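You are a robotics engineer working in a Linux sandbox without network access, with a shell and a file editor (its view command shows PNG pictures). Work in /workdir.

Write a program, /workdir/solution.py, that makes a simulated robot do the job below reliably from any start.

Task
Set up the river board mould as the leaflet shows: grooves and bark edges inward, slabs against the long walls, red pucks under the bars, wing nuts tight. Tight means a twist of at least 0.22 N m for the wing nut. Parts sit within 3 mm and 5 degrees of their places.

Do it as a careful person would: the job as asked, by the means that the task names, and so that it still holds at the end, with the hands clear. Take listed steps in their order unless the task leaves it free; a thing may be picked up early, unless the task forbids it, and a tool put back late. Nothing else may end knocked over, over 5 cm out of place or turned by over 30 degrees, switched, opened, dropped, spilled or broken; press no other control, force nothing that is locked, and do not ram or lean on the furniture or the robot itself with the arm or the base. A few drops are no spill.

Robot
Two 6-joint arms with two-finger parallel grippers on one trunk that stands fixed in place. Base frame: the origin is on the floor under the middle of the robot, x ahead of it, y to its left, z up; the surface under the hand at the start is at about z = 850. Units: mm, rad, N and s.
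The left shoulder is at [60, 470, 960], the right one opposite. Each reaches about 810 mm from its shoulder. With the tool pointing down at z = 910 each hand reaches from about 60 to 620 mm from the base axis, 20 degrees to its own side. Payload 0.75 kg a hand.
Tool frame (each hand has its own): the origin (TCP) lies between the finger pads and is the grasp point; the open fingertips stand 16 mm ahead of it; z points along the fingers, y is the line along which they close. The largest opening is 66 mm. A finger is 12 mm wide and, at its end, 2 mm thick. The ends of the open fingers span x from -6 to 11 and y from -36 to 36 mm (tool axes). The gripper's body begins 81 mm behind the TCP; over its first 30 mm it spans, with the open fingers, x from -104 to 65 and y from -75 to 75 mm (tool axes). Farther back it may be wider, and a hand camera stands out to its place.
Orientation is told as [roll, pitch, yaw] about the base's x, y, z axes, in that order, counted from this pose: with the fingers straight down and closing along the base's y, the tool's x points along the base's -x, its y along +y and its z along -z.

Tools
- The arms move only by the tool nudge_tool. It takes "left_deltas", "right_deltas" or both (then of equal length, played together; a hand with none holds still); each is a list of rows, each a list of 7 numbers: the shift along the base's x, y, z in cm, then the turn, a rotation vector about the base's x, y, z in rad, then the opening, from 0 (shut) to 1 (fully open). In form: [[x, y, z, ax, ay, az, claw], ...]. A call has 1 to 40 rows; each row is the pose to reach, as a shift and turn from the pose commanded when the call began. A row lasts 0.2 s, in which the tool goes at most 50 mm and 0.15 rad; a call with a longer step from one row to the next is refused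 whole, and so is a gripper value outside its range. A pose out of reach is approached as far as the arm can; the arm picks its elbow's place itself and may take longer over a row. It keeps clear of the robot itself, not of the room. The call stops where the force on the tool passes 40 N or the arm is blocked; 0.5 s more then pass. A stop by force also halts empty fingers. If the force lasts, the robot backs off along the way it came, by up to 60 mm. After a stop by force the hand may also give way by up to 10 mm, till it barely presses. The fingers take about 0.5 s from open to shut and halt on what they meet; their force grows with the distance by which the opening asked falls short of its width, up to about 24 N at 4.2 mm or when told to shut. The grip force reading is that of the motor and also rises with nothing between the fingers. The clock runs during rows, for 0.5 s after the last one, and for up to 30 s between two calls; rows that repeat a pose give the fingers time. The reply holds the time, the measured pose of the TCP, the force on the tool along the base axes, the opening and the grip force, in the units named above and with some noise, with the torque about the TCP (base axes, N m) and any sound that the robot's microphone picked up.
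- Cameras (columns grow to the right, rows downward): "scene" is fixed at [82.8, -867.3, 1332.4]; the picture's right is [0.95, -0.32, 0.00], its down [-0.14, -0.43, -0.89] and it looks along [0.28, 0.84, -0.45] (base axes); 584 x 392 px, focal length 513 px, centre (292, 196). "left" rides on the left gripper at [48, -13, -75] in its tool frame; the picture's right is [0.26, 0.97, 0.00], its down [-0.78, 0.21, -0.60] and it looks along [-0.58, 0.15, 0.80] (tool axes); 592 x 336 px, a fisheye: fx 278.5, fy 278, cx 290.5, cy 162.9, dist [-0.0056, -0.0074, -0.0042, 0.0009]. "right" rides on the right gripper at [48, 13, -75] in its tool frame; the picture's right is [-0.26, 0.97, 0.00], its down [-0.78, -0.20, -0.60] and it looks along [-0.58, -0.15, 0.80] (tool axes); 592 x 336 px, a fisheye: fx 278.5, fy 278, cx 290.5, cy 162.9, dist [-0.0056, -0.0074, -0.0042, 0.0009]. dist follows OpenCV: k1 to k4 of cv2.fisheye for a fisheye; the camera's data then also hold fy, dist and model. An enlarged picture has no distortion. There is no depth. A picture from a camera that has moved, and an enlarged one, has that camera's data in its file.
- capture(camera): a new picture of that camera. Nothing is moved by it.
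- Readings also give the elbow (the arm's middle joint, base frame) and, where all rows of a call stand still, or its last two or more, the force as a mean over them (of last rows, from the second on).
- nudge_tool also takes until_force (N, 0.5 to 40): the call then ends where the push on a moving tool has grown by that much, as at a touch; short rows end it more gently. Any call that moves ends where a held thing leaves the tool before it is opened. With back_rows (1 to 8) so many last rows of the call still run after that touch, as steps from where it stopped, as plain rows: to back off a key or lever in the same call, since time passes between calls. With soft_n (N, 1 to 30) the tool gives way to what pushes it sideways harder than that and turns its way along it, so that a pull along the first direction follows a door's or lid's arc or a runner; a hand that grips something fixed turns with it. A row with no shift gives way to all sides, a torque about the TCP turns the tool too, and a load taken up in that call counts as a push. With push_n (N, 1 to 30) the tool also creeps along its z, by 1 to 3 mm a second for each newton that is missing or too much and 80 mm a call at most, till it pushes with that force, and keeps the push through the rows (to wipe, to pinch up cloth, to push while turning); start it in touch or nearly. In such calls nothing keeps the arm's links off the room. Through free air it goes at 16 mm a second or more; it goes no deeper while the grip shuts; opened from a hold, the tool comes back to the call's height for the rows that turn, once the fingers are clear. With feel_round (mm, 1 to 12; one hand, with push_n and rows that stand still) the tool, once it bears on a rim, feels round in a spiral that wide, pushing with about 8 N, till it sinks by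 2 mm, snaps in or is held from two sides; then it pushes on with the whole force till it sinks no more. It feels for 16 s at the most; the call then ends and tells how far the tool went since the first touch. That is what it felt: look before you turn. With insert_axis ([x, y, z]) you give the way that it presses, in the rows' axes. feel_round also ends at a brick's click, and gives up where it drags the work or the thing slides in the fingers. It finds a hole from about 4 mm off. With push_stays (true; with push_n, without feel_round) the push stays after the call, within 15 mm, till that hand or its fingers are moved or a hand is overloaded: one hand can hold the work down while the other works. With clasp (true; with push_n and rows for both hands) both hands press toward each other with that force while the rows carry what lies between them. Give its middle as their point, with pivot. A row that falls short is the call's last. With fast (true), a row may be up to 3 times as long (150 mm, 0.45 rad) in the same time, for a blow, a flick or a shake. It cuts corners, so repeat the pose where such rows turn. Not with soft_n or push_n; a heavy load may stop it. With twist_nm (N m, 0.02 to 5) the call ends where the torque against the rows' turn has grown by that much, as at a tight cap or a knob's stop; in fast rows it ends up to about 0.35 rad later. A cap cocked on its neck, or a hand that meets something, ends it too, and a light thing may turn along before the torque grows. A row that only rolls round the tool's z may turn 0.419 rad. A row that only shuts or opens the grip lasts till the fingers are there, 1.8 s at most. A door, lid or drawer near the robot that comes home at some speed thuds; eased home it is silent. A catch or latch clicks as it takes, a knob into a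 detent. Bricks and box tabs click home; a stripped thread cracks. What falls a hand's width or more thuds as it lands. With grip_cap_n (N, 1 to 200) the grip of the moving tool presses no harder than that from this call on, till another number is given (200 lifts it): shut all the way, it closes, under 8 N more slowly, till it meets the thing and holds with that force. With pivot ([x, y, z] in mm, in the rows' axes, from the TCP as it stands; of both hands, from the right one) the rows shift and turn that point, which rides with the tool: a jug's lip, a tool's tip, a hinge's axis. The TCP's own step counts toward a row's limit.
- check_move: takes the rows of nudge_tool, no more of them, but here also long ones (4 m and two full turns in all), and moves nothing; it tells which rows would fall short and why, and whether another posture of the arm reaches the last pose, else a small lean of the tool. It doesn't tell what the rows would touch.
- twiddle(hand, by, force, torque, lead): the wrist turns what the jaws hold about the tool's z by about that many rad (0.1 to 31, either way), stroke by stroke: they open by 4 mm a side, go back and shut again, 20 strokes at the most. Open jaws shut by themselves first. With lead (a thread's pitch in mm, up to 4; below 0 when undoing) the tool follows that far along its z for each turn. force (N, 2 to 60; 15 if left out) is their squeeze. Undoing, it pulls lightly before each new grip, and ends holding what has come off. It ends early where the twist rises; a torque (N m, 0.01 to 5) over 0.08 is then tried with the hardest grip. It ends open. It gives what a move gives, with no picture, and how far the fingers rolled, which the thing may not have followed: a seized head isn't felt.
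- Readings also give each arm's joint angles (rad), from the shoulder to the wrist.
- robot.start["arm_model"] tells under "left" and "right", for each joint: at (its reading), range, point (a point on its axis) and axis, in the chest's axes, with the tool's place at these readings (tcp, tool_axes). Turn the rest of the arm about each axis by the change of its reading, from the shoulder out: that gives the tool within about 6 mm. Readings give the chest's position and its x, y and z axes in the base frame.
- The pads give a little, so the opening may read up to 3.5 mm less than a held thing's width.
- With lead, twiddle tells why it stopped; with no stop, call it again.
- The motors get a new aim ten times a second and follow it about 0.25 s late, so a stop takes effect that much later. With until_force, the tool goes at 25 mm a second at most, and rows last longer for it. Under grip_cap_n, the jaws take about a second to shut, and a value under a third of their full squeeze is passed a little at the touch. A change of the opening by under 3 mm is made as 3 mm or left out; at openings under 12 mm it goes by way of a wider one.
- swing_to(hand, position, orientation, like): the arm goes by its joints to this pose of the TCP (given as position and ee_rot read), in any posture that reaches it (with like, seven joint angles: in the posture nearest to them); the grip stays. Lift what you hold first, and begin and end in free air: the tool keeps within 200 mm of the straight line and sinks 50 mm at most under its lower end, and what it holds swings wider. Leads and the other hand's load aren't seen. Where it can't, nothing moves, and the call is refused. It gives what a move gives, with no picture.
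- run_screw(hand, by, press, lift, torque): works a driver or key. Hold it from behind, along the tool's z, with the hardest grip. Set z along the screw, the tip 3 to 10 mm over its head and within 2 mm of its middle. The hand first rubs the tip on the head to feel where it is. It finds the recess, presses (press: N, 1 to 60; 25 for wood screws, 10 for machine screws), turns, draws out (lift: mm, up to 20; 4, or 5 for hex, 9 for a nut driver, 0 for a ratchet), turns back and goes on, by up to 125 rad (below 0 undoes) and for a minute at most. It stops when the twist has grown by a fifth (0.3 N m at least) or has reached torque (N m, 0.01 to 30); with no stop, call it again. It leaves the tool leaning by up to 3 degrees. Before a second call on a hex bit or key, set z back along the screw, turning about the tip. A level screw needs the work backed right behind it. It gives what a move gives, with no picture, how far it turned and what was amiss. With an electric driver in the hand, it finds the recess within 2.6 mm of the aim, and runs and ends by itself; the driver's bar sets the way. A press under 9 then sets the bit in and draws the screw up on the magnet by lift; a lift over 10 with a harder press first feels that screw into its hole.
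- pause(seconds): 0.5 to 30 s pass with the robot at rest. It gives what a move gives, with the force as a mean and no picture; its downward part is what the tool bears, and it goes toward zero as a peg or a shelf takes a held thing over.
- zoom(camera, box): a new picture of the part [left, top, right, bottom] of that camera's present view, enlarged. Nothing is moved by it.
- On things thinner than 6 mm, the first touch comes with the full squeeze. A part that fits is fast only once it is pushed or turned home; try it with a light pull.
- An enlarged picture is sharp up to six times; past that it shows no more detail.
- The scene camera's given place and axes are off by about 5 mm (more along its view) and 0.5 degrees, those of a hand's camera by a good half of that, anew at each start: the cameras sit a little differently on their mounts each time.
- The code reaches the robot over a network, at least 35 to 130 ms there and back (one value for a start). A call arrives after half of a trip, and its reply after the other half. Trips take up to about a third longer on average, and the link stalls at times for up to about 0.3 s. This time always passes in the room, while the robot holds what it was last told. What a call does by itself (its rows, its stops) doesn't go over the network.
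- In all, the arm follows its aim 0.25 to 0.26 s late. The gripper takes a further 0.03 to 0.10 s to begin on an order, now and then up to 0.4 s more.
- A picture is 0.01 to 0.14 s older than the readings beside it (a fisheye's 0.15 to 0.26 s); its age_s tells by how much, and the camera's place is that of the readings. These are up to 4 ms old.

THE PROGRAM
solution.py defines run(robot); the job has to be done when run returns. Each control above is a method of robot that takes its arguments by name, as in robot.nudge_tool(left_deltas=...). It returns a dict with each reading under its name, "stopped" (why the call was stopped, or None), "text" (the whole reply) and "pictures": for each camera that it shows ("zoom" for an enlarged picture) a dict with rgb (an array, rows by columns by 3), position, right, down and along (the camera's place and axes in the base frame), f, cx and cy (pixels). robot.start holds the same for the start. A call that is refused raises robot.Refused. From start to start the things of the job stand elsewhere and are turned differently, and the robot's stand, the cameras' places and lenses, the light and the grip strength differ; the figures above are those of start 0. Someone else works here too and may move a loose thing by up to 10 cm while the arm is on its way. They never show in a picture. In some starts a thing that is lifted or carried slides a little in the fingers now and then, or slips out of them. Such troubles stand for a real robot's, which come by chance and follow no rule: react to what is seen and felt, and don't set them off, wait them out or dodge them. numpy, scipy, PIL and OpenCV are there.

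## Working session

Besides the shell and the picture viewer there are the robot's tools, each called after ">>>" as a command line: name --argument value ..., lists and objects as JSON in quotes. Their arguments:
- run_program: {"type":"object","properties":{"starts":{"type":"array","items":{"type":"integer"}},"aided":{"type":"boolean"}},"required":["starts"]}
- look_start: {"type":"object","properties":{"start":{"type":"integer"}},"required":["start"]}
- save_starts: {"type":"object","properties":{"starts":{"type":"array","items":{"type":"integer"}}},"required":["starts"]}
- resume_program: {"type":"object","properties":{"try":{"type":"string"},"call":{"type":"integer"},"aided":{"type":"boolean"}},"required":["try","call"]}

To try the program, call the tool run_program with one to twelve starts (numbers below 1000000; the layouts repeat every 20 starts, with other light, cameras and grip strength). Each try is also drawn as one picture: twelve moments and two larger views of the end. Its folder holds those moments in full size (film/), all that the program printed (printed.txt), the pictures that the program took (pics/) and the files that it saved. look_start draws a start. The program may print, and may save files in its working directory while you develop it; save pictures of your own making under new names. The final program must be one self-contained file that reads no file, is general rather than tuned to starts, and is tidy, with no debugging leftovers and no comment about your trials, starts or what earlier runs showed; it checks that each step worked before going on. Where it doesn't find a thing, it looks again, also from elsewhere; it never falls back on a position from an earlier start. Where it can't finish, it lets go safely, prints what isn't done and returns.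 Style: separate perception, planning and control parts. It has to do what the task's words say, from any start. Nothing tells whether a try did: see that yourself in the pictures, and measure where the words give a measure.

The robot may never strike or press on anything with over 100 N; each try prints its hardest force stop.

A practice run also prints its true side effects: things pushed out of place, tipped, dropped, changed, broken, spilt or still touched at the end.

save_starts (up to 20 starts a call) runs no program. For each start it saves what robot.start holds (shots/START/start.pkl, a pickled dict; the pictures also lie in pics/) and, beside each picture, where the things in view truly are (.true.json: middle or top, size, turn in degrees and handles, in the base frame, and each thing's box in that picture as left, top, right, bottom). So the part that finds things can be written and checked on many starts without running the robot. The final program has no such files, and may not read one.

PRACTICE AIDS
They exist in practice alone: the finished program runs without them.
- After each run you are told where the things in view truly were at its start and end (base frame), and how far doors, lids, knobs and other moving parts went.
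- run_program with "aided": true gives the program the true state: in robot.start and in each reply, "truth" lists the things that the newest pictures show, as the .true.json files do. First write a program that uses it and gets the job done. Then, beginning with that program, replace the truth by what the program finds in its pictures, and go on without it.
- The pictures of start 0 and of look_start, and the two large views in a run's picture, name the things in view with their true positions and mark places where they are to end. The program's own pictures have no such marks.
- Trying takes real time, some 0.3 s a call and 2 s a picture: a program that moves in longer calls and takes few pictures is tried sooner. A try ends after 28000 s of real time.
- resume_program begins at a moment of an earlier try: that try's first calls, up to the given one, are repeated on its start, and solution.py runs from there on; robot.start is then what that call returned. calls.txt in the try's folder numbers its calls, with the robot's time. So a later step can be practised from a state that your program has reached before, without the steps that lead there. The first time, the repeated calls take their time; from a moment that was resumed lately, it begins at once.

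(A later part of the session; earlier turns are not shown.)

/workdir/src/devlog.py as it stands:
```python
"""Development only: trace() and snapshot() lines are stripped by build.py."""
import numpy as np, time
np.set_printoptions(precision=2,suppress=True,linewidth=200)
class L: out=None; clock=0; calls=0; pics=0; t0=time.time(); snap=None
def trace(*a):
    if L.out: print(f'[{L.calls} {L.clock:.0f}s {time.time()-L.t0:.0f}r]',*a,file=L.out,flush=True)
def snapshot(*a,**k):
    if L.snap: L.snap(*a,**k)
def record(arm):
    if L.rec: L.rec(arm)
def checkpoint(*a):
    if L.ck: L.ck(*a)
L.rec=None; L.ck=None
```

```bash
cd /workdir && cat src/a_geometry.py src/b_shapes.py src/c_parts.py
```

```text
import functools
import itertools

import cv2
import numpy as np
from scipy.linalg import block_diag
from scipy.spatial import ConvexHull
from scipy.spatial.transform import Rotation
from devlog import trace, snapshot, record, checkpoint

# ======================================================================================
# Geometry: poses are 4 x 4 matrices, lengths are mm, angles are rad
# ======================================================================================

EX, EY, EZ = np.eye(3)
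TOOL_DOWN = np.diag([-1.0, 1.0, -1.0])
DEG = np.pi / 180


def norm(v):
    return float(np.linalg.norm(v))


def unit(v):
    v = np.asarray(v, float)
    return v / np.maximum(np.linalg.norm(v, axis=-1, keepdims=True), 1e-12)


def wrap(angle, period=2 * np.pi):
    return (angle + period / 2) % period - period / 2


def rot(vector):
    return Rotation.from_rotvec(np.array(vector, float)).as_matrix()


def rot_z(angle):
    return rot([0.0, 0.0, angle])


def rotvec(R):
    return Rotation.from_matrix(R).as_rotvec()


def rot_between(a, b):
    """The smallest rotation that takes direction a to direction b."""
    axis = np.cross(a, b)
    return rot(unit(axis) * np.arctan2(norm(axis), np.dot(a, b)))


def angle_between(a, b):
    return float(np.arctan2(norm(np.cross(a, b)), np.dot(a, b)))


def pose(position=(0, 0, 0), R=None):
    R = np.eye(3) if R is None else R
    T = np.zeros((*np.broadcast_shapes(np.shape(position)[:-1], R.shape[:-2]), 4, 4))
    T[..., :3, :3], T[..., :3, 3], T[..., 3, 3] = R, position, 1
    return T


def inv(T):
    return pose(-np.einsum('...ji,...j->...i', T[..., :3, :3], T[..., :3, 3]), np.swapaxes(T[..., :3, :3], -1, -2))


def apply(T, points):
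    """One point or rows of points, moved by one pose or by each of many."""
    points = np.asarray(points, float)
    if points.ndim == 1:
        return T[..., :3, :3] @ points + T[..., :3, 3]
    return points @ np.swapaxes(T[..., :3, :3], -1, -2) + T[..., None, :3, 3]


def shifted(T, shift):
    return pose(T[..., :3, 3] + shift, T[..., :3, :3])


def lifted(T, height):
    return shifted(T, np.multiply.outer(height, EZ))


def turned(T, R, pivot):
    return pose((T[..., :3, 3] - pivot) @ R.T + pivot, R @ T[..., :3, :3])


def stepped(T, step):
    """T moved by a step: a shift of its origin and a turn about it, in base axes."""
    return pose(T[..., :3, 3] + step[..., :3], rot(step[..., 3:]) @ T[..., :3, :3])


def step_between(A, B):
    return np.r_[B[:3, 3] - A[:3, 3], rotvec(B[:3, :3] @ A[:3, :3].T)]


def blend(A, B, share):
    return stepped(A, step_between(A, B) * share)


def heading(direction):
    return float(np.arctan2(direction[1], direction[0]))


def level(angle):
    return np.array([np.cos(angle), np.sin(angle), 0.0])
from a_geometry import *
# ======================================================================================
# Shapes: the edges that a camera can see, and convex solids that hide what lies behind
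# ======================================================================================


class Solid:
    """A convex solid, held as planes (normals . x <= offsets) and as corners."""

    def __init__(self, corners):
        hull = ConvexHull(corners)
        planes = hull.equations
        _, first = np.unique(np.round(planes, 2) + 0.0, axis=0, return_index=True)
        self.normals, self.offsets = planes[first, :3], -planes[first, 3]
        self.corners = np.asarray(corners, float)[hull.vertices]
        self.centre = self.corners.mean(0)
        self.radius = np.linalg.norm(self.corners - self.centre, axis=1).max()

    def hides(self, eye, points, margin):
        """Which points lie behind the solid, grown by margin, as seen from eye."""
        rays = points - eye
        length = np.linalg.norm(rays, axis=1)
        along = np.clip(rays @ (self.centre - eye) / length ** 2, 0, 1)
        miss = np.linalg.norm(eye + along[:, None] * rays - self.centre, axis=1)
        near = np.flatnonzero(miss < self.radius + abs(margin))
        hidden = np.zeros(len(points), bool)
        if len(near):
            rate = rays[near] @ self.normals.T
            room = self.offsets + margin - self.normals @ eye
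            at = room / np.where(np.abs(rate) < 1e-9, 1e-9, rate)
            enter = np.where(rate < 0, at, 0).max(1)
            leave = np.where(rate >= 0, at, np.inf).min(1)
            hidden[near] = (enter < leave) & (enter < 1)
        return hidden

    def edge_points(self, spacing):
        """The corners, and points along the edges between them."""
        on_plane = (np.abs(self.corners @ self.normals.T - self.offsets) < 0.3).astype(int)
        points = [self.corners]
        for i, j in np.argwhere(np.triu(on_plane @ on_plane.T >= 2, 1)):
            count = int(norm(self.corners[i] - self.corners[j]) / spacing) + 2
            points.append(np.linspace(self.corners[i], self.corners[j], count)[1:-1])
        return np.vstack(points)

    def surface_points(self, spacing):
        """Points all over the faces and edges."""
        axes = [np.linspace(a, b, int((b - a) / spacing) + 2) for a, b in zip(self.corners.min(0), self.corners.max(0))]
        grid = box_corners(*axes)
        depths = self.offsets - grid @ self.normals.T
        points = grid + self.normals[depths.argmin(1)] * depths.min(1)[:, None]
        return np.vstack([self.edge_points(spacing), points[(np.abs(depths.min(1)) < spacing / 2) & (self.distance(points) < 0.1)]])

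    def distance(self, points):
        """A lower bound of each point's distance from the solid, negative inside."""
        return (points @ self.normals.T - self.offsets).max(-1)


def thinned(points, spacing):
    return points[np.sort(np.unique(np.round(points / spacing), axis=0, return_index=True)[1])]


def box_corners(x, y, z):
    return np.array(list(itertools.product(x, y, z)), float)


def circle(radius, count, centre=(0, 0)):
    angles = (np.arange(count) + 0.5) * 2 * np.pi / count
    return np.c_[np.cos(angles), np.sin(angles)] * radius + centre


def extruded(outline, z0, z1):
    return np.vstack([np.c_[outline, np.full(len(outline), z)] for z in (z0, z1)])


class Shape:
    """Edges are sampled: each sample has a point, a tangent, the normals of its two faces
    and the look of the material that it bounds. The sides of a shiny shape mirror what it stands
    on, so only the edges of its upward faces show."""

    def __init__(self, spacing, shiny=False):
        self.spacing, self.shiny = spacing, shiny
        self.samples = np.zeros((0, 13))
        self.shafts = []
        self.solids = []

    def _add(self, points, tangents, face, other, look):
        columns = [np.broadcast_to(c, points.shape) for c in (points, tangents, face, other)]
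        self.samples = np.vstack([self.samples, np.c_[np.hstack(columns), np.full(len(points), look)]])

    def line(self, a, b, face, other, look, count=None):
        a, b = np.asarray(a, float), np.asarray(b, float)
        count = count or max(2, round(norm(b - a) / self.spacing))
        share = (np.arange(count) + 0.5) / count
        self._add(a + share[:, None] * (b - a), unit(b - a), face, other, look)

    def rim(self, centre, radius, up, look, hole=False, count=28):
        """A round edge on a flat face whose normal is up (1 or -1) times z."""
        radial = np.c_[circle(1, count), np.zeros(count)]
        self._add(centre + radius * radial, np.cross(EZ, radial), up * EZ, -radial if hole else radial, look)

    def shaft(self, centre, radius, z0, z1, look):
        self.shafts.append((np.asarray(centre, float), radius, z0, z1, look))

    def cylinder(self, centre, radius, z0, z1):
        self.solids.append(Solid(extruded(circle(radius, 14, centre), z0, z1)))

    def prism(self, outline, z0, z1, look, frame=np.eye(4), skip=(), faces=(1, -1), uprights=True):
        """The edges of an anticlockwise outline, drawn out from z0 to z1."""
        R, outline = frame[:3, :3], np.asarray(outline, float)
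        sides = np.roll(outline, -1, 0) - outline
        outward = unit(np.c_[sides[:, 1], -sides[:, 0], np.zeros(len(sides))])
        for i, a in enumerate(outline):
            if i in skip:
                continue
            for up in faces:
                ends = apply(frame, [[*p, z1 if up > 0 else z0] for p in (a, a + sides[i])])
                self.line(*ends, R @ EZ * up, R @ outward[i], look)
            if uprights and np.cross(outward[i - 1], outward[i])[2] > 0.5:
                self.line(*apply(frame, [[*a, z0], [*a, z1]]), R @ outward[i - 1], R @ outward[i], look)

    def seen_from(self, eye, up=EZ):
        """Points, tangents, outward directions, looks and outline flags of the edges facing eye."""
        points, tangents, face, other = (self.samples[:, i:i + 3] for i in (0, 3, 6, 9))
        sight = unit(eye - points)
        a, b = (face * sight).sum(1), (other * sight).sum(1)
        swap = (a <= 0.05)[:, None]
        inner, outer = np.where(swap, other, face), np.where(swap, face, other)
        outward = outer - inner * (outer * inner).sum(1, keepdims=True)
        facing = ((a > 0.1) & ((face @ up > 0.35) | (not self.shiny))) | ((b > 0.1) & ((other @ up > 0.35) | (not self.shiny)))
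        parts = [np.c_[points, tangents, outward, self.samples[:, 12], np.minimum(a, b) <= 0.05][facing]]
        for centre, radius, z0, z1, look in self.shafts:
            towards = eye[:2] - centre
            if norm(towards) < 2 * radius:
                continue
            count = max(3, round((z1 - z0) / min(self.spacing, 2.0)))
            heights = z0 + (np.arange(count) + 0.5) / count * (z1 - z0)
            for side in (-1, 1):
                radial = level(heading(towards) + side * np.arccos(radius / norm(towards)))
                parts.append(np.c_[np.tile(centre + radius * radial[:2], (count, 1)), heights,
                                   np.tile([*EZ, *radial, look, 1], (count, 1))])
        return np.vstack(parts)

    def corners(self):
        return np.vstack([solid.corners for solid in self.solids])

    def cloud(self):
        return np.vstack([points for solid in self.solids for points in (solid.edge_points(7.0), solid.centre)])

    def centre(self):
        return (self.corners.min(0) + self.corners.max(0)) / 2

    def radius(self):
        return np.linalg.norm(self.corners - self.centre, axis=1).max()


def solid_shape(*corner_sets):
    shape = Shape(0)
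    shape.solids = [Solid(corners) for corners in corner_sets]
    return shape


def rectangle(length, width):
    return np.array([[-1, -1], [1, -1], [1, 1], [-1, 1]]) * [length / 2, width / 2]


def clearance(a, b, enough=20.0):
    """The gap between two bodies, or enough if it is wider than that."""
    gap = enough
    if norm(apply(a.T, a.shape.centre) - apply(b.T, b.shape.centre)) < a.shape.radius + b.shape.radius + enough:
        for one, other in ((a, b), (b, a)):
            points, corners = apply(inv(other.T) @ one.T, one.shape.cloud), other.shape.corners
            points = points[((points > corners.min(0) - gap) & (points < corners.max(0) + gap)).all(1)]
            if len(points):
                gap = min(gap, *(solid.distance(points).min() for solid in other.shape.solids))
    return gap
from b_shapes import *
# ======================================================================================
# The kit. In the mould's frame the origin is the middle of the plate's top, x runs along
# the long walls and y points away from the robot. A part's origin is the middle of its foot.
# ======================================================================================

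ANY, DARK, WHITE, METAL, MIRROR, RED, HOLE, WALNUT, ASH = range(9)

TABLE_Z, BOARD_THICKNESS, PLATE_HEIGHT = 850.0, 12.0, 17.0
BOARD = ((-490.0, 490.0), (-110.0, 240.0))
PLATE = (340.0, 210.0, 15.0)
STUD_X, STUD_Y, STUD_TOP, STUD_RADIUS = 80.0, 87.5, 74.0, 3.9
STUDS = [np.array([x, y, STUD_TOP]) for y in (STUD_Y, -STUD_Y) for x in (-STUD_X, STUD_X)]
LONG_WALL = (340.0, 25.0, 40.0)
GROOVE = (139.5, 160.5, 6.5)
END_WALL = (162.0, 20.0, 40.0)
SLAB_LENGTH, SLAB_HEIGHT, SLAB_BACK = 278.0, 25.0, 23.5
ASH_WIDTHS = [55.6, 56.4, 56.5, 54.5, 50.3, 46.9, 43.9, 43.6, 44.1, 44.5, 43.8, 41.5, 39.1, 38.6, 40.3, 43.2, 46.2, 49.5, 52.3, 52.3, 50.5]
WALNUT_WIDTHS = [39.8, 43.5, 46.9, 50.1, 51.9, 51.6, 50.6, 50.8, 52.0, 53.6, 54.5, 53.2, 49.7, 46.5, 43.1, 40.3, 39.6, 40.7, 41.9, 41.7, 40.5]
BAR = (209.6, 27.6, 16.0)
PUCK_RADIUS, PUCK_HEIGHT, PUCK_Y = 14.9, 14.0, 53.5
WASHER_RADIUS, WASHER_HEIGHT = 11.85, 2.0
HUB_RADIUS, HUB_HEIGHT, WING_THICKNESS = 8.0, 11.7, 3.3
WING = [(7.0, 1.4), (12.5, 2.8), (20.35, 12.1), (20.2, 20.4), (12.5, 20.3), (7.0, 10.5)]


def plate_shape(size=PLATE, top=STUD_TOP, sx=STUD_X, sy=STUD_Y, radius=STUD_RADIUS, face=2.85, inset=0.3):
    shape = Shape(5.0)
    length, width, height = size
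    shape.prism(rectangle(length, width), -height, -inset, DARK, uprights=False)
    shape.solids.append(Solid(extruded(rectangle(length, width), -height, -inset)))
    for x, y in itertools.product((-sx, sx), (-sy, sy)):
        shape.shaft((x, y), radius, 10, top - 20, ANY)
        shape.shaft((x, y), radius, top - 18, top - 1.5, METAL)
        shape.rim((x, y, top), face, 1, ANY, count=20)
        shape.cylinder((x, y), radius, 0, top - 1)
    return shape


def long_wall_shape(size=LONG_WALL, groove=GROOVE, hole=4.45, sx=STUD_X):
    """The grooves are on the +y side."""
    shape = Shape(4.0)
    (x, y), height, (a, b, depth) = (size[0] / 2, size[1] / 2), size[2], groove
    shape.prism([(-x, -y), (x, -y), (x, y), (b, y), (b, y - depth), (a, y - depth), (a, y),
                 (-a, y), (-a, y - depth), (-b, y - depth), (-b, y), (-x, y)], 0, height, WHITE)
    for side in (-1, 1):
        shape.rim((side * sx, 0, height), hole, 1, HOLE, hole=True, count=20)
    for xs, ys in (((-x, x), (-y, y - depth)), ((-a, a), (0, y)), ((b, x), (0, y)), ((-x, -b), (0, y))):
        shape.solids.append(Solid(box_corners(xs, ys, (0, height))))
    return shape


def block_shape(size, look):
    shape = Shape(3.0)
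    shape.prism(rectangle(*size[:2]), 0, size[2], look)
    shape.solids.append(Solid(extruded(rectangle(*size[:2]), 0, size[2])))
    return shape


def bar_shape(size=BAR, hole=4.9, sy=STUD_Y):
    shape = block_shape(size, METAL)
    for side in (-1, 1):
        shape.rim((side * sy, 0, size[2]), hole, 1, HOLE, hole=True, count=20)
    return shape


def slab_shape(widths, length=SLAB_LENGTH, height=SLAB_HEIGHT):
    """The sawn edge is at y = -SLAB_BACK and the bark on the +y side."""
    shape = Shape(3.5)
    bark = np.c_[np.linspace(-length / 2, length / 2, len(widths)), np.array(widths) - SLAB_BACK]
    shape.prism(np.vstack([bark[[0, -1]] * [1, 0] - [0, SLAB_BACK], bark[::-1]]), 0, height, ANY)
    for i in range(0, len(bark) - 1, 4):
        piece = bark[i:i + 5]
        shape.solids.append(Solid(extruded(np.vstack([piece, piece[[0, -1]] * [1, 0] - [0, SLAB_BACK]]), 0, height)))
    return shape


def disc_shape(radius, height, look, bore=None):
    shape = Shape(2.0)
    shape.rim((0, 0, height), radius, 1, look, count=40)
    shape.rim((0, 0, 0), radius, -1, look, count=40)
    if bore:
        shape.rim((0, 0, height), bore, 1, HOLE, hole=True, count=20)
    else:
        shape.shaft((0, 0), radius, 0, height, look)
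    shape.cylinder((0, 0), radius, 0, height)
    return shape


def nut_shape(radius=HUB_RADIUS, height=HUB_HEIGHT, wing=WING, thickness=WING_THICKNESS, bore=4.9):
    """The wings lie along x."""
    shape = Shape(1.2, shiny=True)
    shape.rim((0, 0, height), radius, 1, METAL, count=32)
    shape.rim((0, 0, height), bore, 1, ANY, hole=True, count=20)
    shape.rim((0, 0, 0), radius, -1, METAL, count=32)
    shape.cylinder((0, 0), radius, 0, height)
    for turn in (0, np.pi):
        frame = pose(R=rot_z(turn) @ rot(EX * np.pi / 2))
        shape.prism(wing, -thickness / 2, thickness / 2, METAL, frame, skip=(len(wing) - 1,))
        shape.solids.append(Solid(apply(frame, extruded(np.array(wing), -thickness / 2, thickness / 2))))
    return shape


UPRIGHT, ON_SIDE = np.eye(3), rot(EX * np.pi / 2)


class Kind:
    """A sort of part. It is sought with its foot at the given heights over the board, and its
    shape repeats after a turn by period about its z."""

    def __init__(self, name, shape, look, count, mass, period, heights=(0,), rests=(UPRIGHT,)):
        self.name, self.shape, self.look, self.count, self.mass = name, shape, look, count, mass
        self.period, self.heights, self.rests = period, heights, rests

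    def resting(self, R, z):
        """The pose in which the part, turned by R, stands on the level z with its middle at x = y = 0."""
        return pose([*-(R @ self.shape.centre)[:2], z - (self.shape.corners @ R[2]).min()], R)


BASE_PLATE = Kind('plate', plate_shape(), DARK, 1, 0, np.pi)
LONG = Kind('long wall', long_wall_shape(), WHITE, 2, 0.32, 2 * np.pi)
END = Kind('end wall', block_shape(END_WALL, WHITE), WHITE, 2, 0.12, np.pi, (0, -BOARD_THICKNESS / 2, -BOARD_THICKNESS),
           (UPRIGHT, ON_SIDE))
ASH_SLAB = Kind('ash slab', slab_shape(ASH_WIDTHS), ASH, 1, 0.22, 2 * np.pi)
WALNUT_SLAB = Kind('walnut slab', slab_shape(WALNUT_WIDTHS), WALNUT, 1, 0.21, 2 * np.pi)
PUCK = Kind('puck', disc_shape(PUCK_RADIUS, PUCK_HEIGHT, RED), RED, 4, 0.01, 0)
CLAMP = Kind('bar', bar_shape(), METAL, 2, 0.25, np.pi)
WASHER = Kind('washer', disc_shape(WASHER_RADIUS, WASHER_HEIGHT, METAL, 4.4), MIRROR, 4, 0.006, 0, (8, 0))
NUT = Kind('wing nut', nut_shape(), MIRROR, 4, 0.025, np.pi, rests=(UPRIGHT, ON_SIDE))

# The gripper, in the tool's frame. A finger is a wedge that touches with its tip.
TIP = np.array([3.8, 0.0, 16.0])
FULL_OPENING = 66.0
GRIPPER_BODY = [box_corners((-30, 24), (-77, 77), (-108, -80)), box_corners((-42, 18), (-24, 24), (-160, -100)),
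                np.vstack([box_corners((-115, -68), (-24, 24), (-135, -102)), box_corners((-60, -30), (-24, 24), (-155, -125))]),
                box_corners((-28, 28), (-38, 38), (-230, -150))]
CAMERA_BODY = box_corners((20, 67), (-28, 28), (-100, -70))


@functools.lru_cache(maxsize=None)
def gripper_shape(opening):
    shape = Shape(1.5)
    for side in (-1, 1):
        def points(rows):
            return np.array([(x, side * (opening / 2 + y), z) for x, y, z in rows])

        tip = points([(8.8, -0.15, 16), (-1.25, -0.15, 16), (8.8, 1.8, 16), (-1.25, 1.8, 16)])
        root = points([(17.7, 4.3, -29), (-17.35, 4.3, -29), (17.7, 21.55, -29), (-17.35, 21.55, -29)])
        inner, outer = unit([0, -side * 45, -4.45]), unit([0, side * 45, 19.75])
        shape.line(tip[0], tip[1], inner, EZ, DARK)
        shape.line(tip[1], root[1], inner, unit([-45, 0, 16.1]), DARK)
        shape.line(tip[2], root[2], unit([45, 0, 8.9]), outer, DARK)
        knuckle = points([(x, y, z) for x, z in ((17.7, -29), (-17.35, -29), (27, -47), (27, -57), (-30, -55),
                                                 (18, -82), (-26, -82)) for y in (4.3, 27)])
        shape.solids += [Solid(np.vstack([tip, root])), Solid(knuckle)]
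    shape.solids += [Solid(corners) for corners in GRIPPER_BODY]
    return shape
```

```bash
cd /workdir && cat src/d_vision.py src/e_arm.py src/devlog.py
```

```text
from c_parts import *
# ======================================================================================
# Perception 1: fitting shapes to the edges in pictures
# ======================================================================================


GAMMA = 2.0


class Frame:
    """Something with a pose that a fit may change: a camera or a body."""

    def __init__(self, T):
        self.T = np.array(T, float)


class Body(Frame):
    def __init__(self, name, shape, T, margin=-0.3):
        super().__init__(T)
        self.name, self.shape, self.margin = name, shape, margin

    @property
    def at(self):
        return self.T[:3, 3]


class View:
    """An undistorted picture. Its screens are the robot's own bodies that may stand in the way."""

    def __init__(self, picture, camera, screens=()):
        self.camera, self.screens = camera, list(screens)
        self.image = cv2.GaussianBlur(picture['rgb'].astype(np.float32), (0, 0), 0.7)
        self.focal, self.centre = picture['f'], np.array([picture['cx'], picture['cy']]) - 0.5
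        self.size = np.array(self.image.shape[1::-1])

    @property
    def eye(self):
        return self.camera.T[:3, 3]

    def project(self, points):
        """Pixels and depths of points in the base frame."""
        local = (points - self.eye) @ self.camera.T[:3, :3]
        return local[..., :2] / np.maximum(local[..., 2:], 1e-3) * self.focal + self.centre, local[..., 2]

    def rays(self, pixels):
        flat = (np.asarray(pixels, float) - self.centre) / self.focal
        return np.concatenate([flat, np.ones_like(flat[..., :1])], -1) @ self.camera.T[:3, :3].T

    def on_level(self, pixels, z):
        rays = self.rays(pixels)
        return self.eye + rays * (z - self.eye[2]) / np.minimum(rays[..., 2:], -1e-3)

    def shows(self, points, border=3):
        pixels, depth = self.project(points)
        return (depth > 15) & ((pixels > border) & (pixels < self.size - 1 - border)).all(-1)

    def hidden(self, points, bodies=()):
        hidden = np.zeros(len(points), bool)
        for body in [*bodies, *self.screens]:
            back = inv(body.T)
            eye, local = apply(back, self.eye), apply(back, points)
            for solid in body.shape.solids:
                hidden |= solid.hides(eye, local, body.margin)
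        return hidden

    def colours(self, pixels):
        pixels = np.asarray(pixels, np.float32)
        return cv2.remap(self.image, pixels[..., 0], pixels[..., 1], cv2.INTER_LINEAR,
                         borderMode=cv2.BORDER_REPLICATE)


def ramp(value, low, high, least=0.0):
    return np.clip((value - low) / (high - low), least, 1)


def warmth(rgb):
    """About 0 for grey and white things and 0.2 or more for the wooden board."""
    return (rgb[..., 0] - rgb[..., 2]) / (rgb[..., 0] + rgb[..., 2] + 20)


def redness(rgb):
    return (rgb[..., 0] - rgb[..., 1]) / (rgb[..., 0] + rgb[..., 1] + 20)


def plausibility(looks, outline, inside, outside):
    """How well the colours on the two sides of each candidate edge suit the material."""
    rise = functools.partial(ramp, least=0.15)
    contrast = np.log((inside.mean(-1) + 8) / (outside.mean(-1) + 8))
    grey = rise(-warmth(inside), -0.22, -0.12)
    rules = {DARK: np.where(outline, rise(-contrast, -0.1, 0.3), 0.15) * grey,
             WHITE: grey * rise(inside.mean(-1), 35, 70),
             METAL: np.maximum(grey, 0.5),
             RED: rise(redness(inside), 0.15, 0.3) * np.where(outline, rise(-redness(outside), -0.4, -0.2), 0.4),
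             HOLE: grey * rise(contrast, -0.3, 0.1)}
    result = np.ones(inside.shape[:-1])
    for look, value in rules.items():
        result = np.where(looks == look, value, result)
    return result


class Edges:
    """The visible edge samples of some bodies in one view, and the picture's edges near them."""

    CANDIDATES = 5

    def __init__(self, view, bodies, others=(), gap=5.0):
        self.view, self.bodies = view, list(bodies)
        rows = [self._facing(view, body, index, gap) for index, body in enumerate(self.bodies)]
        rows = np.vstack([np.zeros((0, 13)), *rows])
        world = self._world(rows[:, 0].astype(int), rows[:, 1:4])
        rows = rows[~view.hidden(world, {*self.bodies, *others})] if len(rows) else rows
        self.owner, self.local = rows[:, 0].astype(int), rows[:, 1:4]
        self.pixels, self.normals = rows[:, 4:6], rows[:, 6:8]
        self.looks, self.outline, self.tangents = rows[:, 8], rows[:, 9] > 0.5, rows[:, 10:]

    @staticmethod
    def _facing(view, body, index, gap):
        seen = body.shape.seen_from(apply(inv(body.T), view.eye), body.T[2, :3])
        seen = seen[view.shows(apply(body.T, seen[:, :3]))]
        pixels, ahead, out = (view.project(apply(body.T, seen[:, :3] + 0.1 * step))[0]
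                              for step in (0, seen[:, 3:6], seen[:, 6:9]))
        normals = unit((ahead - pixels)[:, ::-1] * [1, -1])
        normals *= np.where((normals * (out - pixels)).sum(1) < 0, -1, 1)[:, None]
        cells = np.c_[np.round(pixels / gap), np.round(normals * 1.3)]
        keep = np.sort(np.unique(cells, axis=0, return_index=True)[1])
        return np.c_[np.full(len(seen), index), seen[:, :3], pixels, normals, seen[:, 9:], seen[:, 3:6]][keep]

    def _world(self, owner, local):
        poses = np.array([body.T for body in self.bodies]).reshape(-1, 4, 4)[owner]
        return np.einsum('nij,nj->ni', poses[:, :3, :3], local) + poses[:, :3, 3]

    def __len__(self):
        return len(self.owner)

    @property
    def points(self):
        return self._world(self.owner, self.local)

    def search(self, reach):
        """Find the candidate edges within reach pixels along each sample's normal."""
        offsets = np.arange(-int(reach) - 3, int(reach) + 4)
        along = self.normals[:, ::-1] * [1, -1]
        lines = self.pixels[:, None] + offsets[:, None] * self.normals[:, None]
        strips = np.array([self.view.colours(lines + side * along[:, None]) for side in (-2, 0, 2)])
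        colours = strips.mean(0)
        light = colours ** GAMMA
        across = np.linalg.norm(light[:, 2:] - light[:, :-2], axis=-1)
        low, mid, high = across[:, 1:-3], across[:, 2:-2], across[:, 3:-1]
        step = np.linalg.norm(np.sqrt(colours[:, 4:-2] + 10) - np.sqrt(colours[:, 2:-4] + 10), axis=-1) ** 2
        slant = np.linalg.norm(np.sqrt(strips[2] + 10) - np.sqrt(strips[0] + 10), axis=-1)[:, 3:-3] ** 2
        strength = step / (step + 0.25) * step / (step + slant + 1e-6) * ((mid >= low) & (mid > high))
        strength *= plausibility(self.looks[:, None], self.outline[:, None], colours[:, :-6], colours[:, 6:])
        place = offsets[3:-3] + 0.5 * (low - high) / np.minimum(low - 2 * mid + high, -1e-6)
        best = np.argsort(-strength, 1)[:, :self.CANDIDATES]
        self.strength = np.take_along_axis(strength, best, 1)
        self.found = np.where(self.strength > 0, np.take_along_axis(place, best, 1), 0)

    def linearised(self, frames):
        """Each sample's present offset along its normal, and its rates against the frames' steps."""
        view, points = self.view, self.points
        pixels, depth = view.project(points)
        flat = (pixels - view.centre) / view.focal
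        push = np.c_[self.normals, -(self.normals * flat).sum(1)] @ view.camera.T[:3, :3].T
        push *= (view.focal / depth)[:, None]
        rates = np.zeros((len(self), 6 * len(frames)))
        for i, frame in enumerate(frames):
            if frame is view.camera:
                sign = -np.ones(len(self))
            elif frame in self.bodies:
                sign = self.owner == self.bodies.index(frame)
            else:
                continue
            rates[:, 6 * i:6 * i + 6] = np.c_[push, np.cross(points - frame.T[:3, 3], push)] * sign[:, None]
        return ((pixels - self.pixels) * self.normals).sum(1), rates

    def matched(self, offsets, width):
        """The best candidate's distance from each sample, and its weight."""
        misses = self.found - offsets[:, None]
        weights = self.strength / (1 + (misses / width) ** 2) ** 2
        best = weights.argmax(1)[:, None]
        return np.take_along_axis(misses, best, 1)[:, 0], np.take_along_axis(weights, best, 1)[:, 0]


def spread(shift, turn):
    """A covariance of steps, from the standard deviations of shift (mm) and turn (degrees)."""
    return np.diag(np.r_[np.broadcast_to(shift, 3), np.broadcast_to(turn, 3) * DEG] ** 2)


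def lever(origin, new_origin):
    """Takes a step that is told about one origin to the same step told about another."""
    matrix = np.eye(6)
    matrix[:3, 3:] = np.cross(np.eye(3), np.asarray(new_origin) - origin).T
    return matrix


def own_axes(T):
    """Takes a step that is told in the axes of T to the same step in base axes."""
    return block_diag(T[:3, :3], T[:3, :3])


class Fit:
    """Moves the free frames, within their joint covariance, until the bodies' edges lie on the
    edges in the views. The other bodies only hide things."""

    def __init__(self, views, bodies, frames, covariance, others=(), gap=5.0):
        self.views, self.bodies, self.others, self.gap = views, list(bodies), list(others), gap
        self.frames, self.covariance = list(frames), covariance
        self.priors = [frame.T.copy() for frame in self.frames]
        self.information = self.stiffness = np.linalg.inv(covariance)
        self.edges = []

    def _sample(self, reach=None):
        self.edges = [e for e in (Edges(v, self.bodies, self.others, self.gap) for v in self.views) if len(e)]
        for edges in self.edges:
            rates = edges.linearised(self.frames)[1]
            expected = np.sqrt(np.einsum('ij,jk,ik->i', rates, self.covariance, rates))
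            edges.search(reach or np.clip(2.5 * np.percentile(expected, 80), 6, 70))

    def strayed(self):
        return np.concatenate([step_between(T, frame.T) for T, frame in zip(self.priors, self.frames)])

    def _move(self, steps):
        for frame, step in zip(self.frames, steps.reshape(-1, 6)):
            frame.T = stepped(frame.T, step)

    def hunt(self, tries=700):
        """A wide search by annealed random steps, for starts that are many pixels off."""
        self._sample()
        if not self.edges:
            return self
        rates = np.vstack([e.linearised(self.frames)[1] for e in self.edges])
        found, strength = (np.vstack([getattr(e, name) for e in self.edges]) for name in ('found', 'strength'))
        random = np.random.default_rng(0)
        some = random.permutation(len(rates))[:400]
        rates, found, strength = rates[some], found[some], strength[some]
        grid, strayed = np.arange(-80, 81), self.strayed()
        steps = random.multivariate_normal(-strayed, self.covariance, 2 * tries)
        steps[0] = 0
        scatter = np.median(np.std(steps @ rates.T, 0))
        for width in np.geomspace(max(scatter / 3, 1.6), 1.5, 7):
            table = (strength[..., None] / (1 + ((grid - found[..., None]) / width) ** 2)).max(1)
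            table -= table[:, 60:101].mean(1, keepdims=True) * 0.5
            at = np.clip(np.rint(steps @ rates.T).astype(int) + 80, 0, 160)
            cost = np.einsum('ij,jk,ik->i', steps + strayed, self.stiffness, steps + strayed)
            scores = table[np.arange(len(rates)), at].mean(1) - 0.002 * cost
            elite = steps[np.argsort(-scores)[:tries // 16]]
            jitter = np.linalg.inv(self.stiffness * 2 + rates.T @ rates / len(rates) * (3 / width ** 2))
            steps = np.vstack([elite, np.repeat(elite, 15, 0)
                               + random.multivariate_normal(np.zeros(len(jitter)), jitter, 15 * len(elite))])
        self._move(elite[0])
        return self

    def settle(self, widths=(3.0, 1.5, 1.0)):
        """Robust least squares on the nearest edges."""
        for width in widths:
            self._sample(max(4, 2.5 * width))
            for _ in range(5):
                self.information, pull = self.stiffness.copy(), -self.stiffness @ self.strayed()
                for edges in self.edges:
                    offsets, rates = edges.linearised(self.frames)
                    misses, weights = edges.matched(offsets, width)
                    weights = weights / (2 * width) ** 2
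                    self.information += rates.T @ (rates * weights[:, None])
                    pull += rates.T @ (weights * misses)
                self._move(np.linalg.solve(self.information, pull))
        return self

    def uncertainty(self, frame):
        i = 6 * self.frames.index(frame)
        return np.linalg.inv(self.information)[i:i + 6, i:i + 6]

    def support(self, body=None):
        """The share of the visible samples that found their edge, and their number."""
        hits = [e.matched(e.linearised([])[0], 1.5)[1][[body in (None, e.bodies[i]) for i in e.owner]]
                for e in self.edges]
        hits = np.concatenate(hits) if hits else np.zeros(0)
        return (float(np.minimum(hits / 0.5, 1).mean()) if len(hits) else 0.0), len(hits)
from d_vision import *
# ======================================================================================
# Arm kinematics. Joint angles are told in one convention for both arms: waist, shoulder
# and elbow (positive pitches down), forearm roll, wrist pitch, wrist roll.
# ======================================================================================

JOINTS = [0, 1, 3, 4, 5, 6]
JOINT_AXES = [2, 1, 1, 0, 1, 0]
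FLANGE = rot(-EY * np.pi / 2) @ TOOL_DOWN
LEAST_BEND = 0.27


def axis_turns(axis, angles):
    """Rotation matrices about x, y or z (axis 0, 1 or 2) for an array of angles."""
    R = np.zeros((*np.shape(angles), 3, 3))
    i, j = (axis + 1) % 3, (axis + 2) % 3
    R[..., axis, axis] = 1
    R[..., i, i] = R[..., j, j] = np.cos(angles)
    R[..., j, i] = np.sin(angles)
    R[..., i, j] = -R[..., j, i]
    return R


def pose_from_readings(readings, hand):
    return pose(readings[hand + '_position'],
                Rotation.from_euler('xyz', readings[hand + '_ee_rot']).as_matrix() @ TOOL_DOWN)


def pose_from_picture(picture):
    axes = np.c_[picture['right'], picture['down'], picture['along']]
    return pose(picture['position'], Rotation.from_matrix(axes).as_matrix())


class Chain:
    """An arm as its readings tell it: two links and a spherical wrist."""

    def __init__(self, start, hand):
        model, self.hand = start['arm_model'][hand], hand
        chest = pose(start['chest position'], np.array(start['chest axes']).T)
        points = apply(chest, np.array(model['point'])[JOINTS])
        tool = chest @ pose(model['tcp'], Rotation.from_matrix(np.array(model['tool_axes']).T).as_matrix())
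        self.shoulder = points[1]
        self.lengths = [0, norm(points[2] - points[1]), norm(points[4] - points[2]), 0, 0, norm(tool[:3, 3] - points[4])]
        self.home, self.read_home = self.inverse(tool), np.array(model['at'])[JOINTS]
        axes = np.array(model['axis'])[JOINTS] @ chest[:3, :3].T
        self.signs = np.sign((self.frames(self.home)[2] * axes).sum(1))
        self.limits = np.sort(self.converted(np.array(model['range'])[JOINTS].T), 0)
        self.limits[0, 2], self.limits[0, 4] = LEAST_BEND, 0.2

    def converted(self, read):
        return self.home + self.signs * (read - self.read_home)

    def frames(self, angles):
        """The tool's pose, and each joint's point and axis."""
        R, at, points, axes = np.eye(3), np.broadcast_to(self.shoulder, (*angles.shape[:-1], 3)), [], []
        for i, (axis, length) in enumerate(zip(JOINT_AXES, self.lengths)):
            R = R @ axis_turns(axis, angles[..., i])
            points.append(at)
            axes.append(R[..., axis])
            at = at + R[..., 0] * length
        T = np.tile(np.eye(4), (*angles.shape[:-1], 1, 1))
        T[..., :3, :3], T[..., :3, 3] = R @ FLANGE, at
        return T, np.stack(points, -2), np.stack(axes, -2)

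    def forward(self, angles):
        return self.frames(angles)[0]

    def jacobian(self, angles):
        T, points, axes = self.frames(angles)
        return np.c_[np.cross(axes, T[:3, 3] - points), axes].T

    def wrist(self, T):
        """The wrist's place relative to the shoulder."""
        return T[..., :3, 3] - self.lengths[5] * T[..., :3, 2] - self.shoulder

    def inverse(self, T):
        """Joint angles for tool poses. Out of reach the elbow's bend is negative."""
        upper, fore = self.lengths[1:3]
        wrist = self.wrist(T)
        cosine = ((wrist ** 2).sum(-1) - upper ** 2 - fore ** 2) / (2 * upper * fore)
        bend = np.arccos(np.clip(cosine, -1, 1))
        waist = np.arctan2(wrist[..., 1], wrist[..., 0])
        shoulder = -np.arctan2(wrist[..., 2], np.hypot(wrist[..., 0], wrist[..., 1])) \
            - np.arctan2(fore * np.sin(bend), upper + fore * np.cos(bend))
        R = np.swapaxes(axis_turns(2, waist) @ axis_turns(1, shoulder + bend), -1, -2) @ T[..., :3, :3] @ FLANGE.T
        return np.stack([waist, shoulder, np.where(cosine > 1, 1 - cosine, bend),
                         np.arctan2(R[..., 1, 0], -R[..., 2, 0]), np.arccos(np.clip(R[..., 0, 0], -1, 1)),
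                         np.arctan2(R[..., 0, 1], R[..., 0, 2])], -1)

    def room(self, angles):
        """How far the joint nearest to its limit is from it."""
        return np.minimum(angles - self.limits[0], self.limits[1] - angles).min(-1)

    def angles_from(self, readings):
        """The joint angles that agree best with the joint readings and the tool's pose."""
        angles = self.converted(np.array(readings[self.hand + '_joint angles'])[JOINTS])
        weights = np.repeat([1 / 0.1, 1 / 0.001], 3)
        rates = self.jacobian(angles) * weights[:, None]
        misses = step_between(self.forward(angles), pose_from_readings(readings, self.hand)) * weights
        return angles + np.linalg.solve(rates.T @ rates + np.eye(6) / 0.0007 ** 2, rates.T @ misses)
"""Development only: trace() and snapshot() lines are stripped by build.py."""
import numpy as np, time
np.set_printoptions(precision=2,suppress=True,linewidth=200)
class L: out=None; clock=0; calls=0; pics=0; t0=time.time(); snap=None
def trace(*a):
    if L.out: print(f'[{L.calls} {L.clock:.0f}s {time.time()-L.t0:.0f}r]',*a,file=L.out,flush=True)
def snapshot(*a,**k):
    if L.snap: L.snap(*a,**k)
def record(arm):
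    if L.rec: L.rec(arm)
def checkpoint(*a):
    if L.ck: L.ck(*a)
L.rec=None; L.ck=None
```

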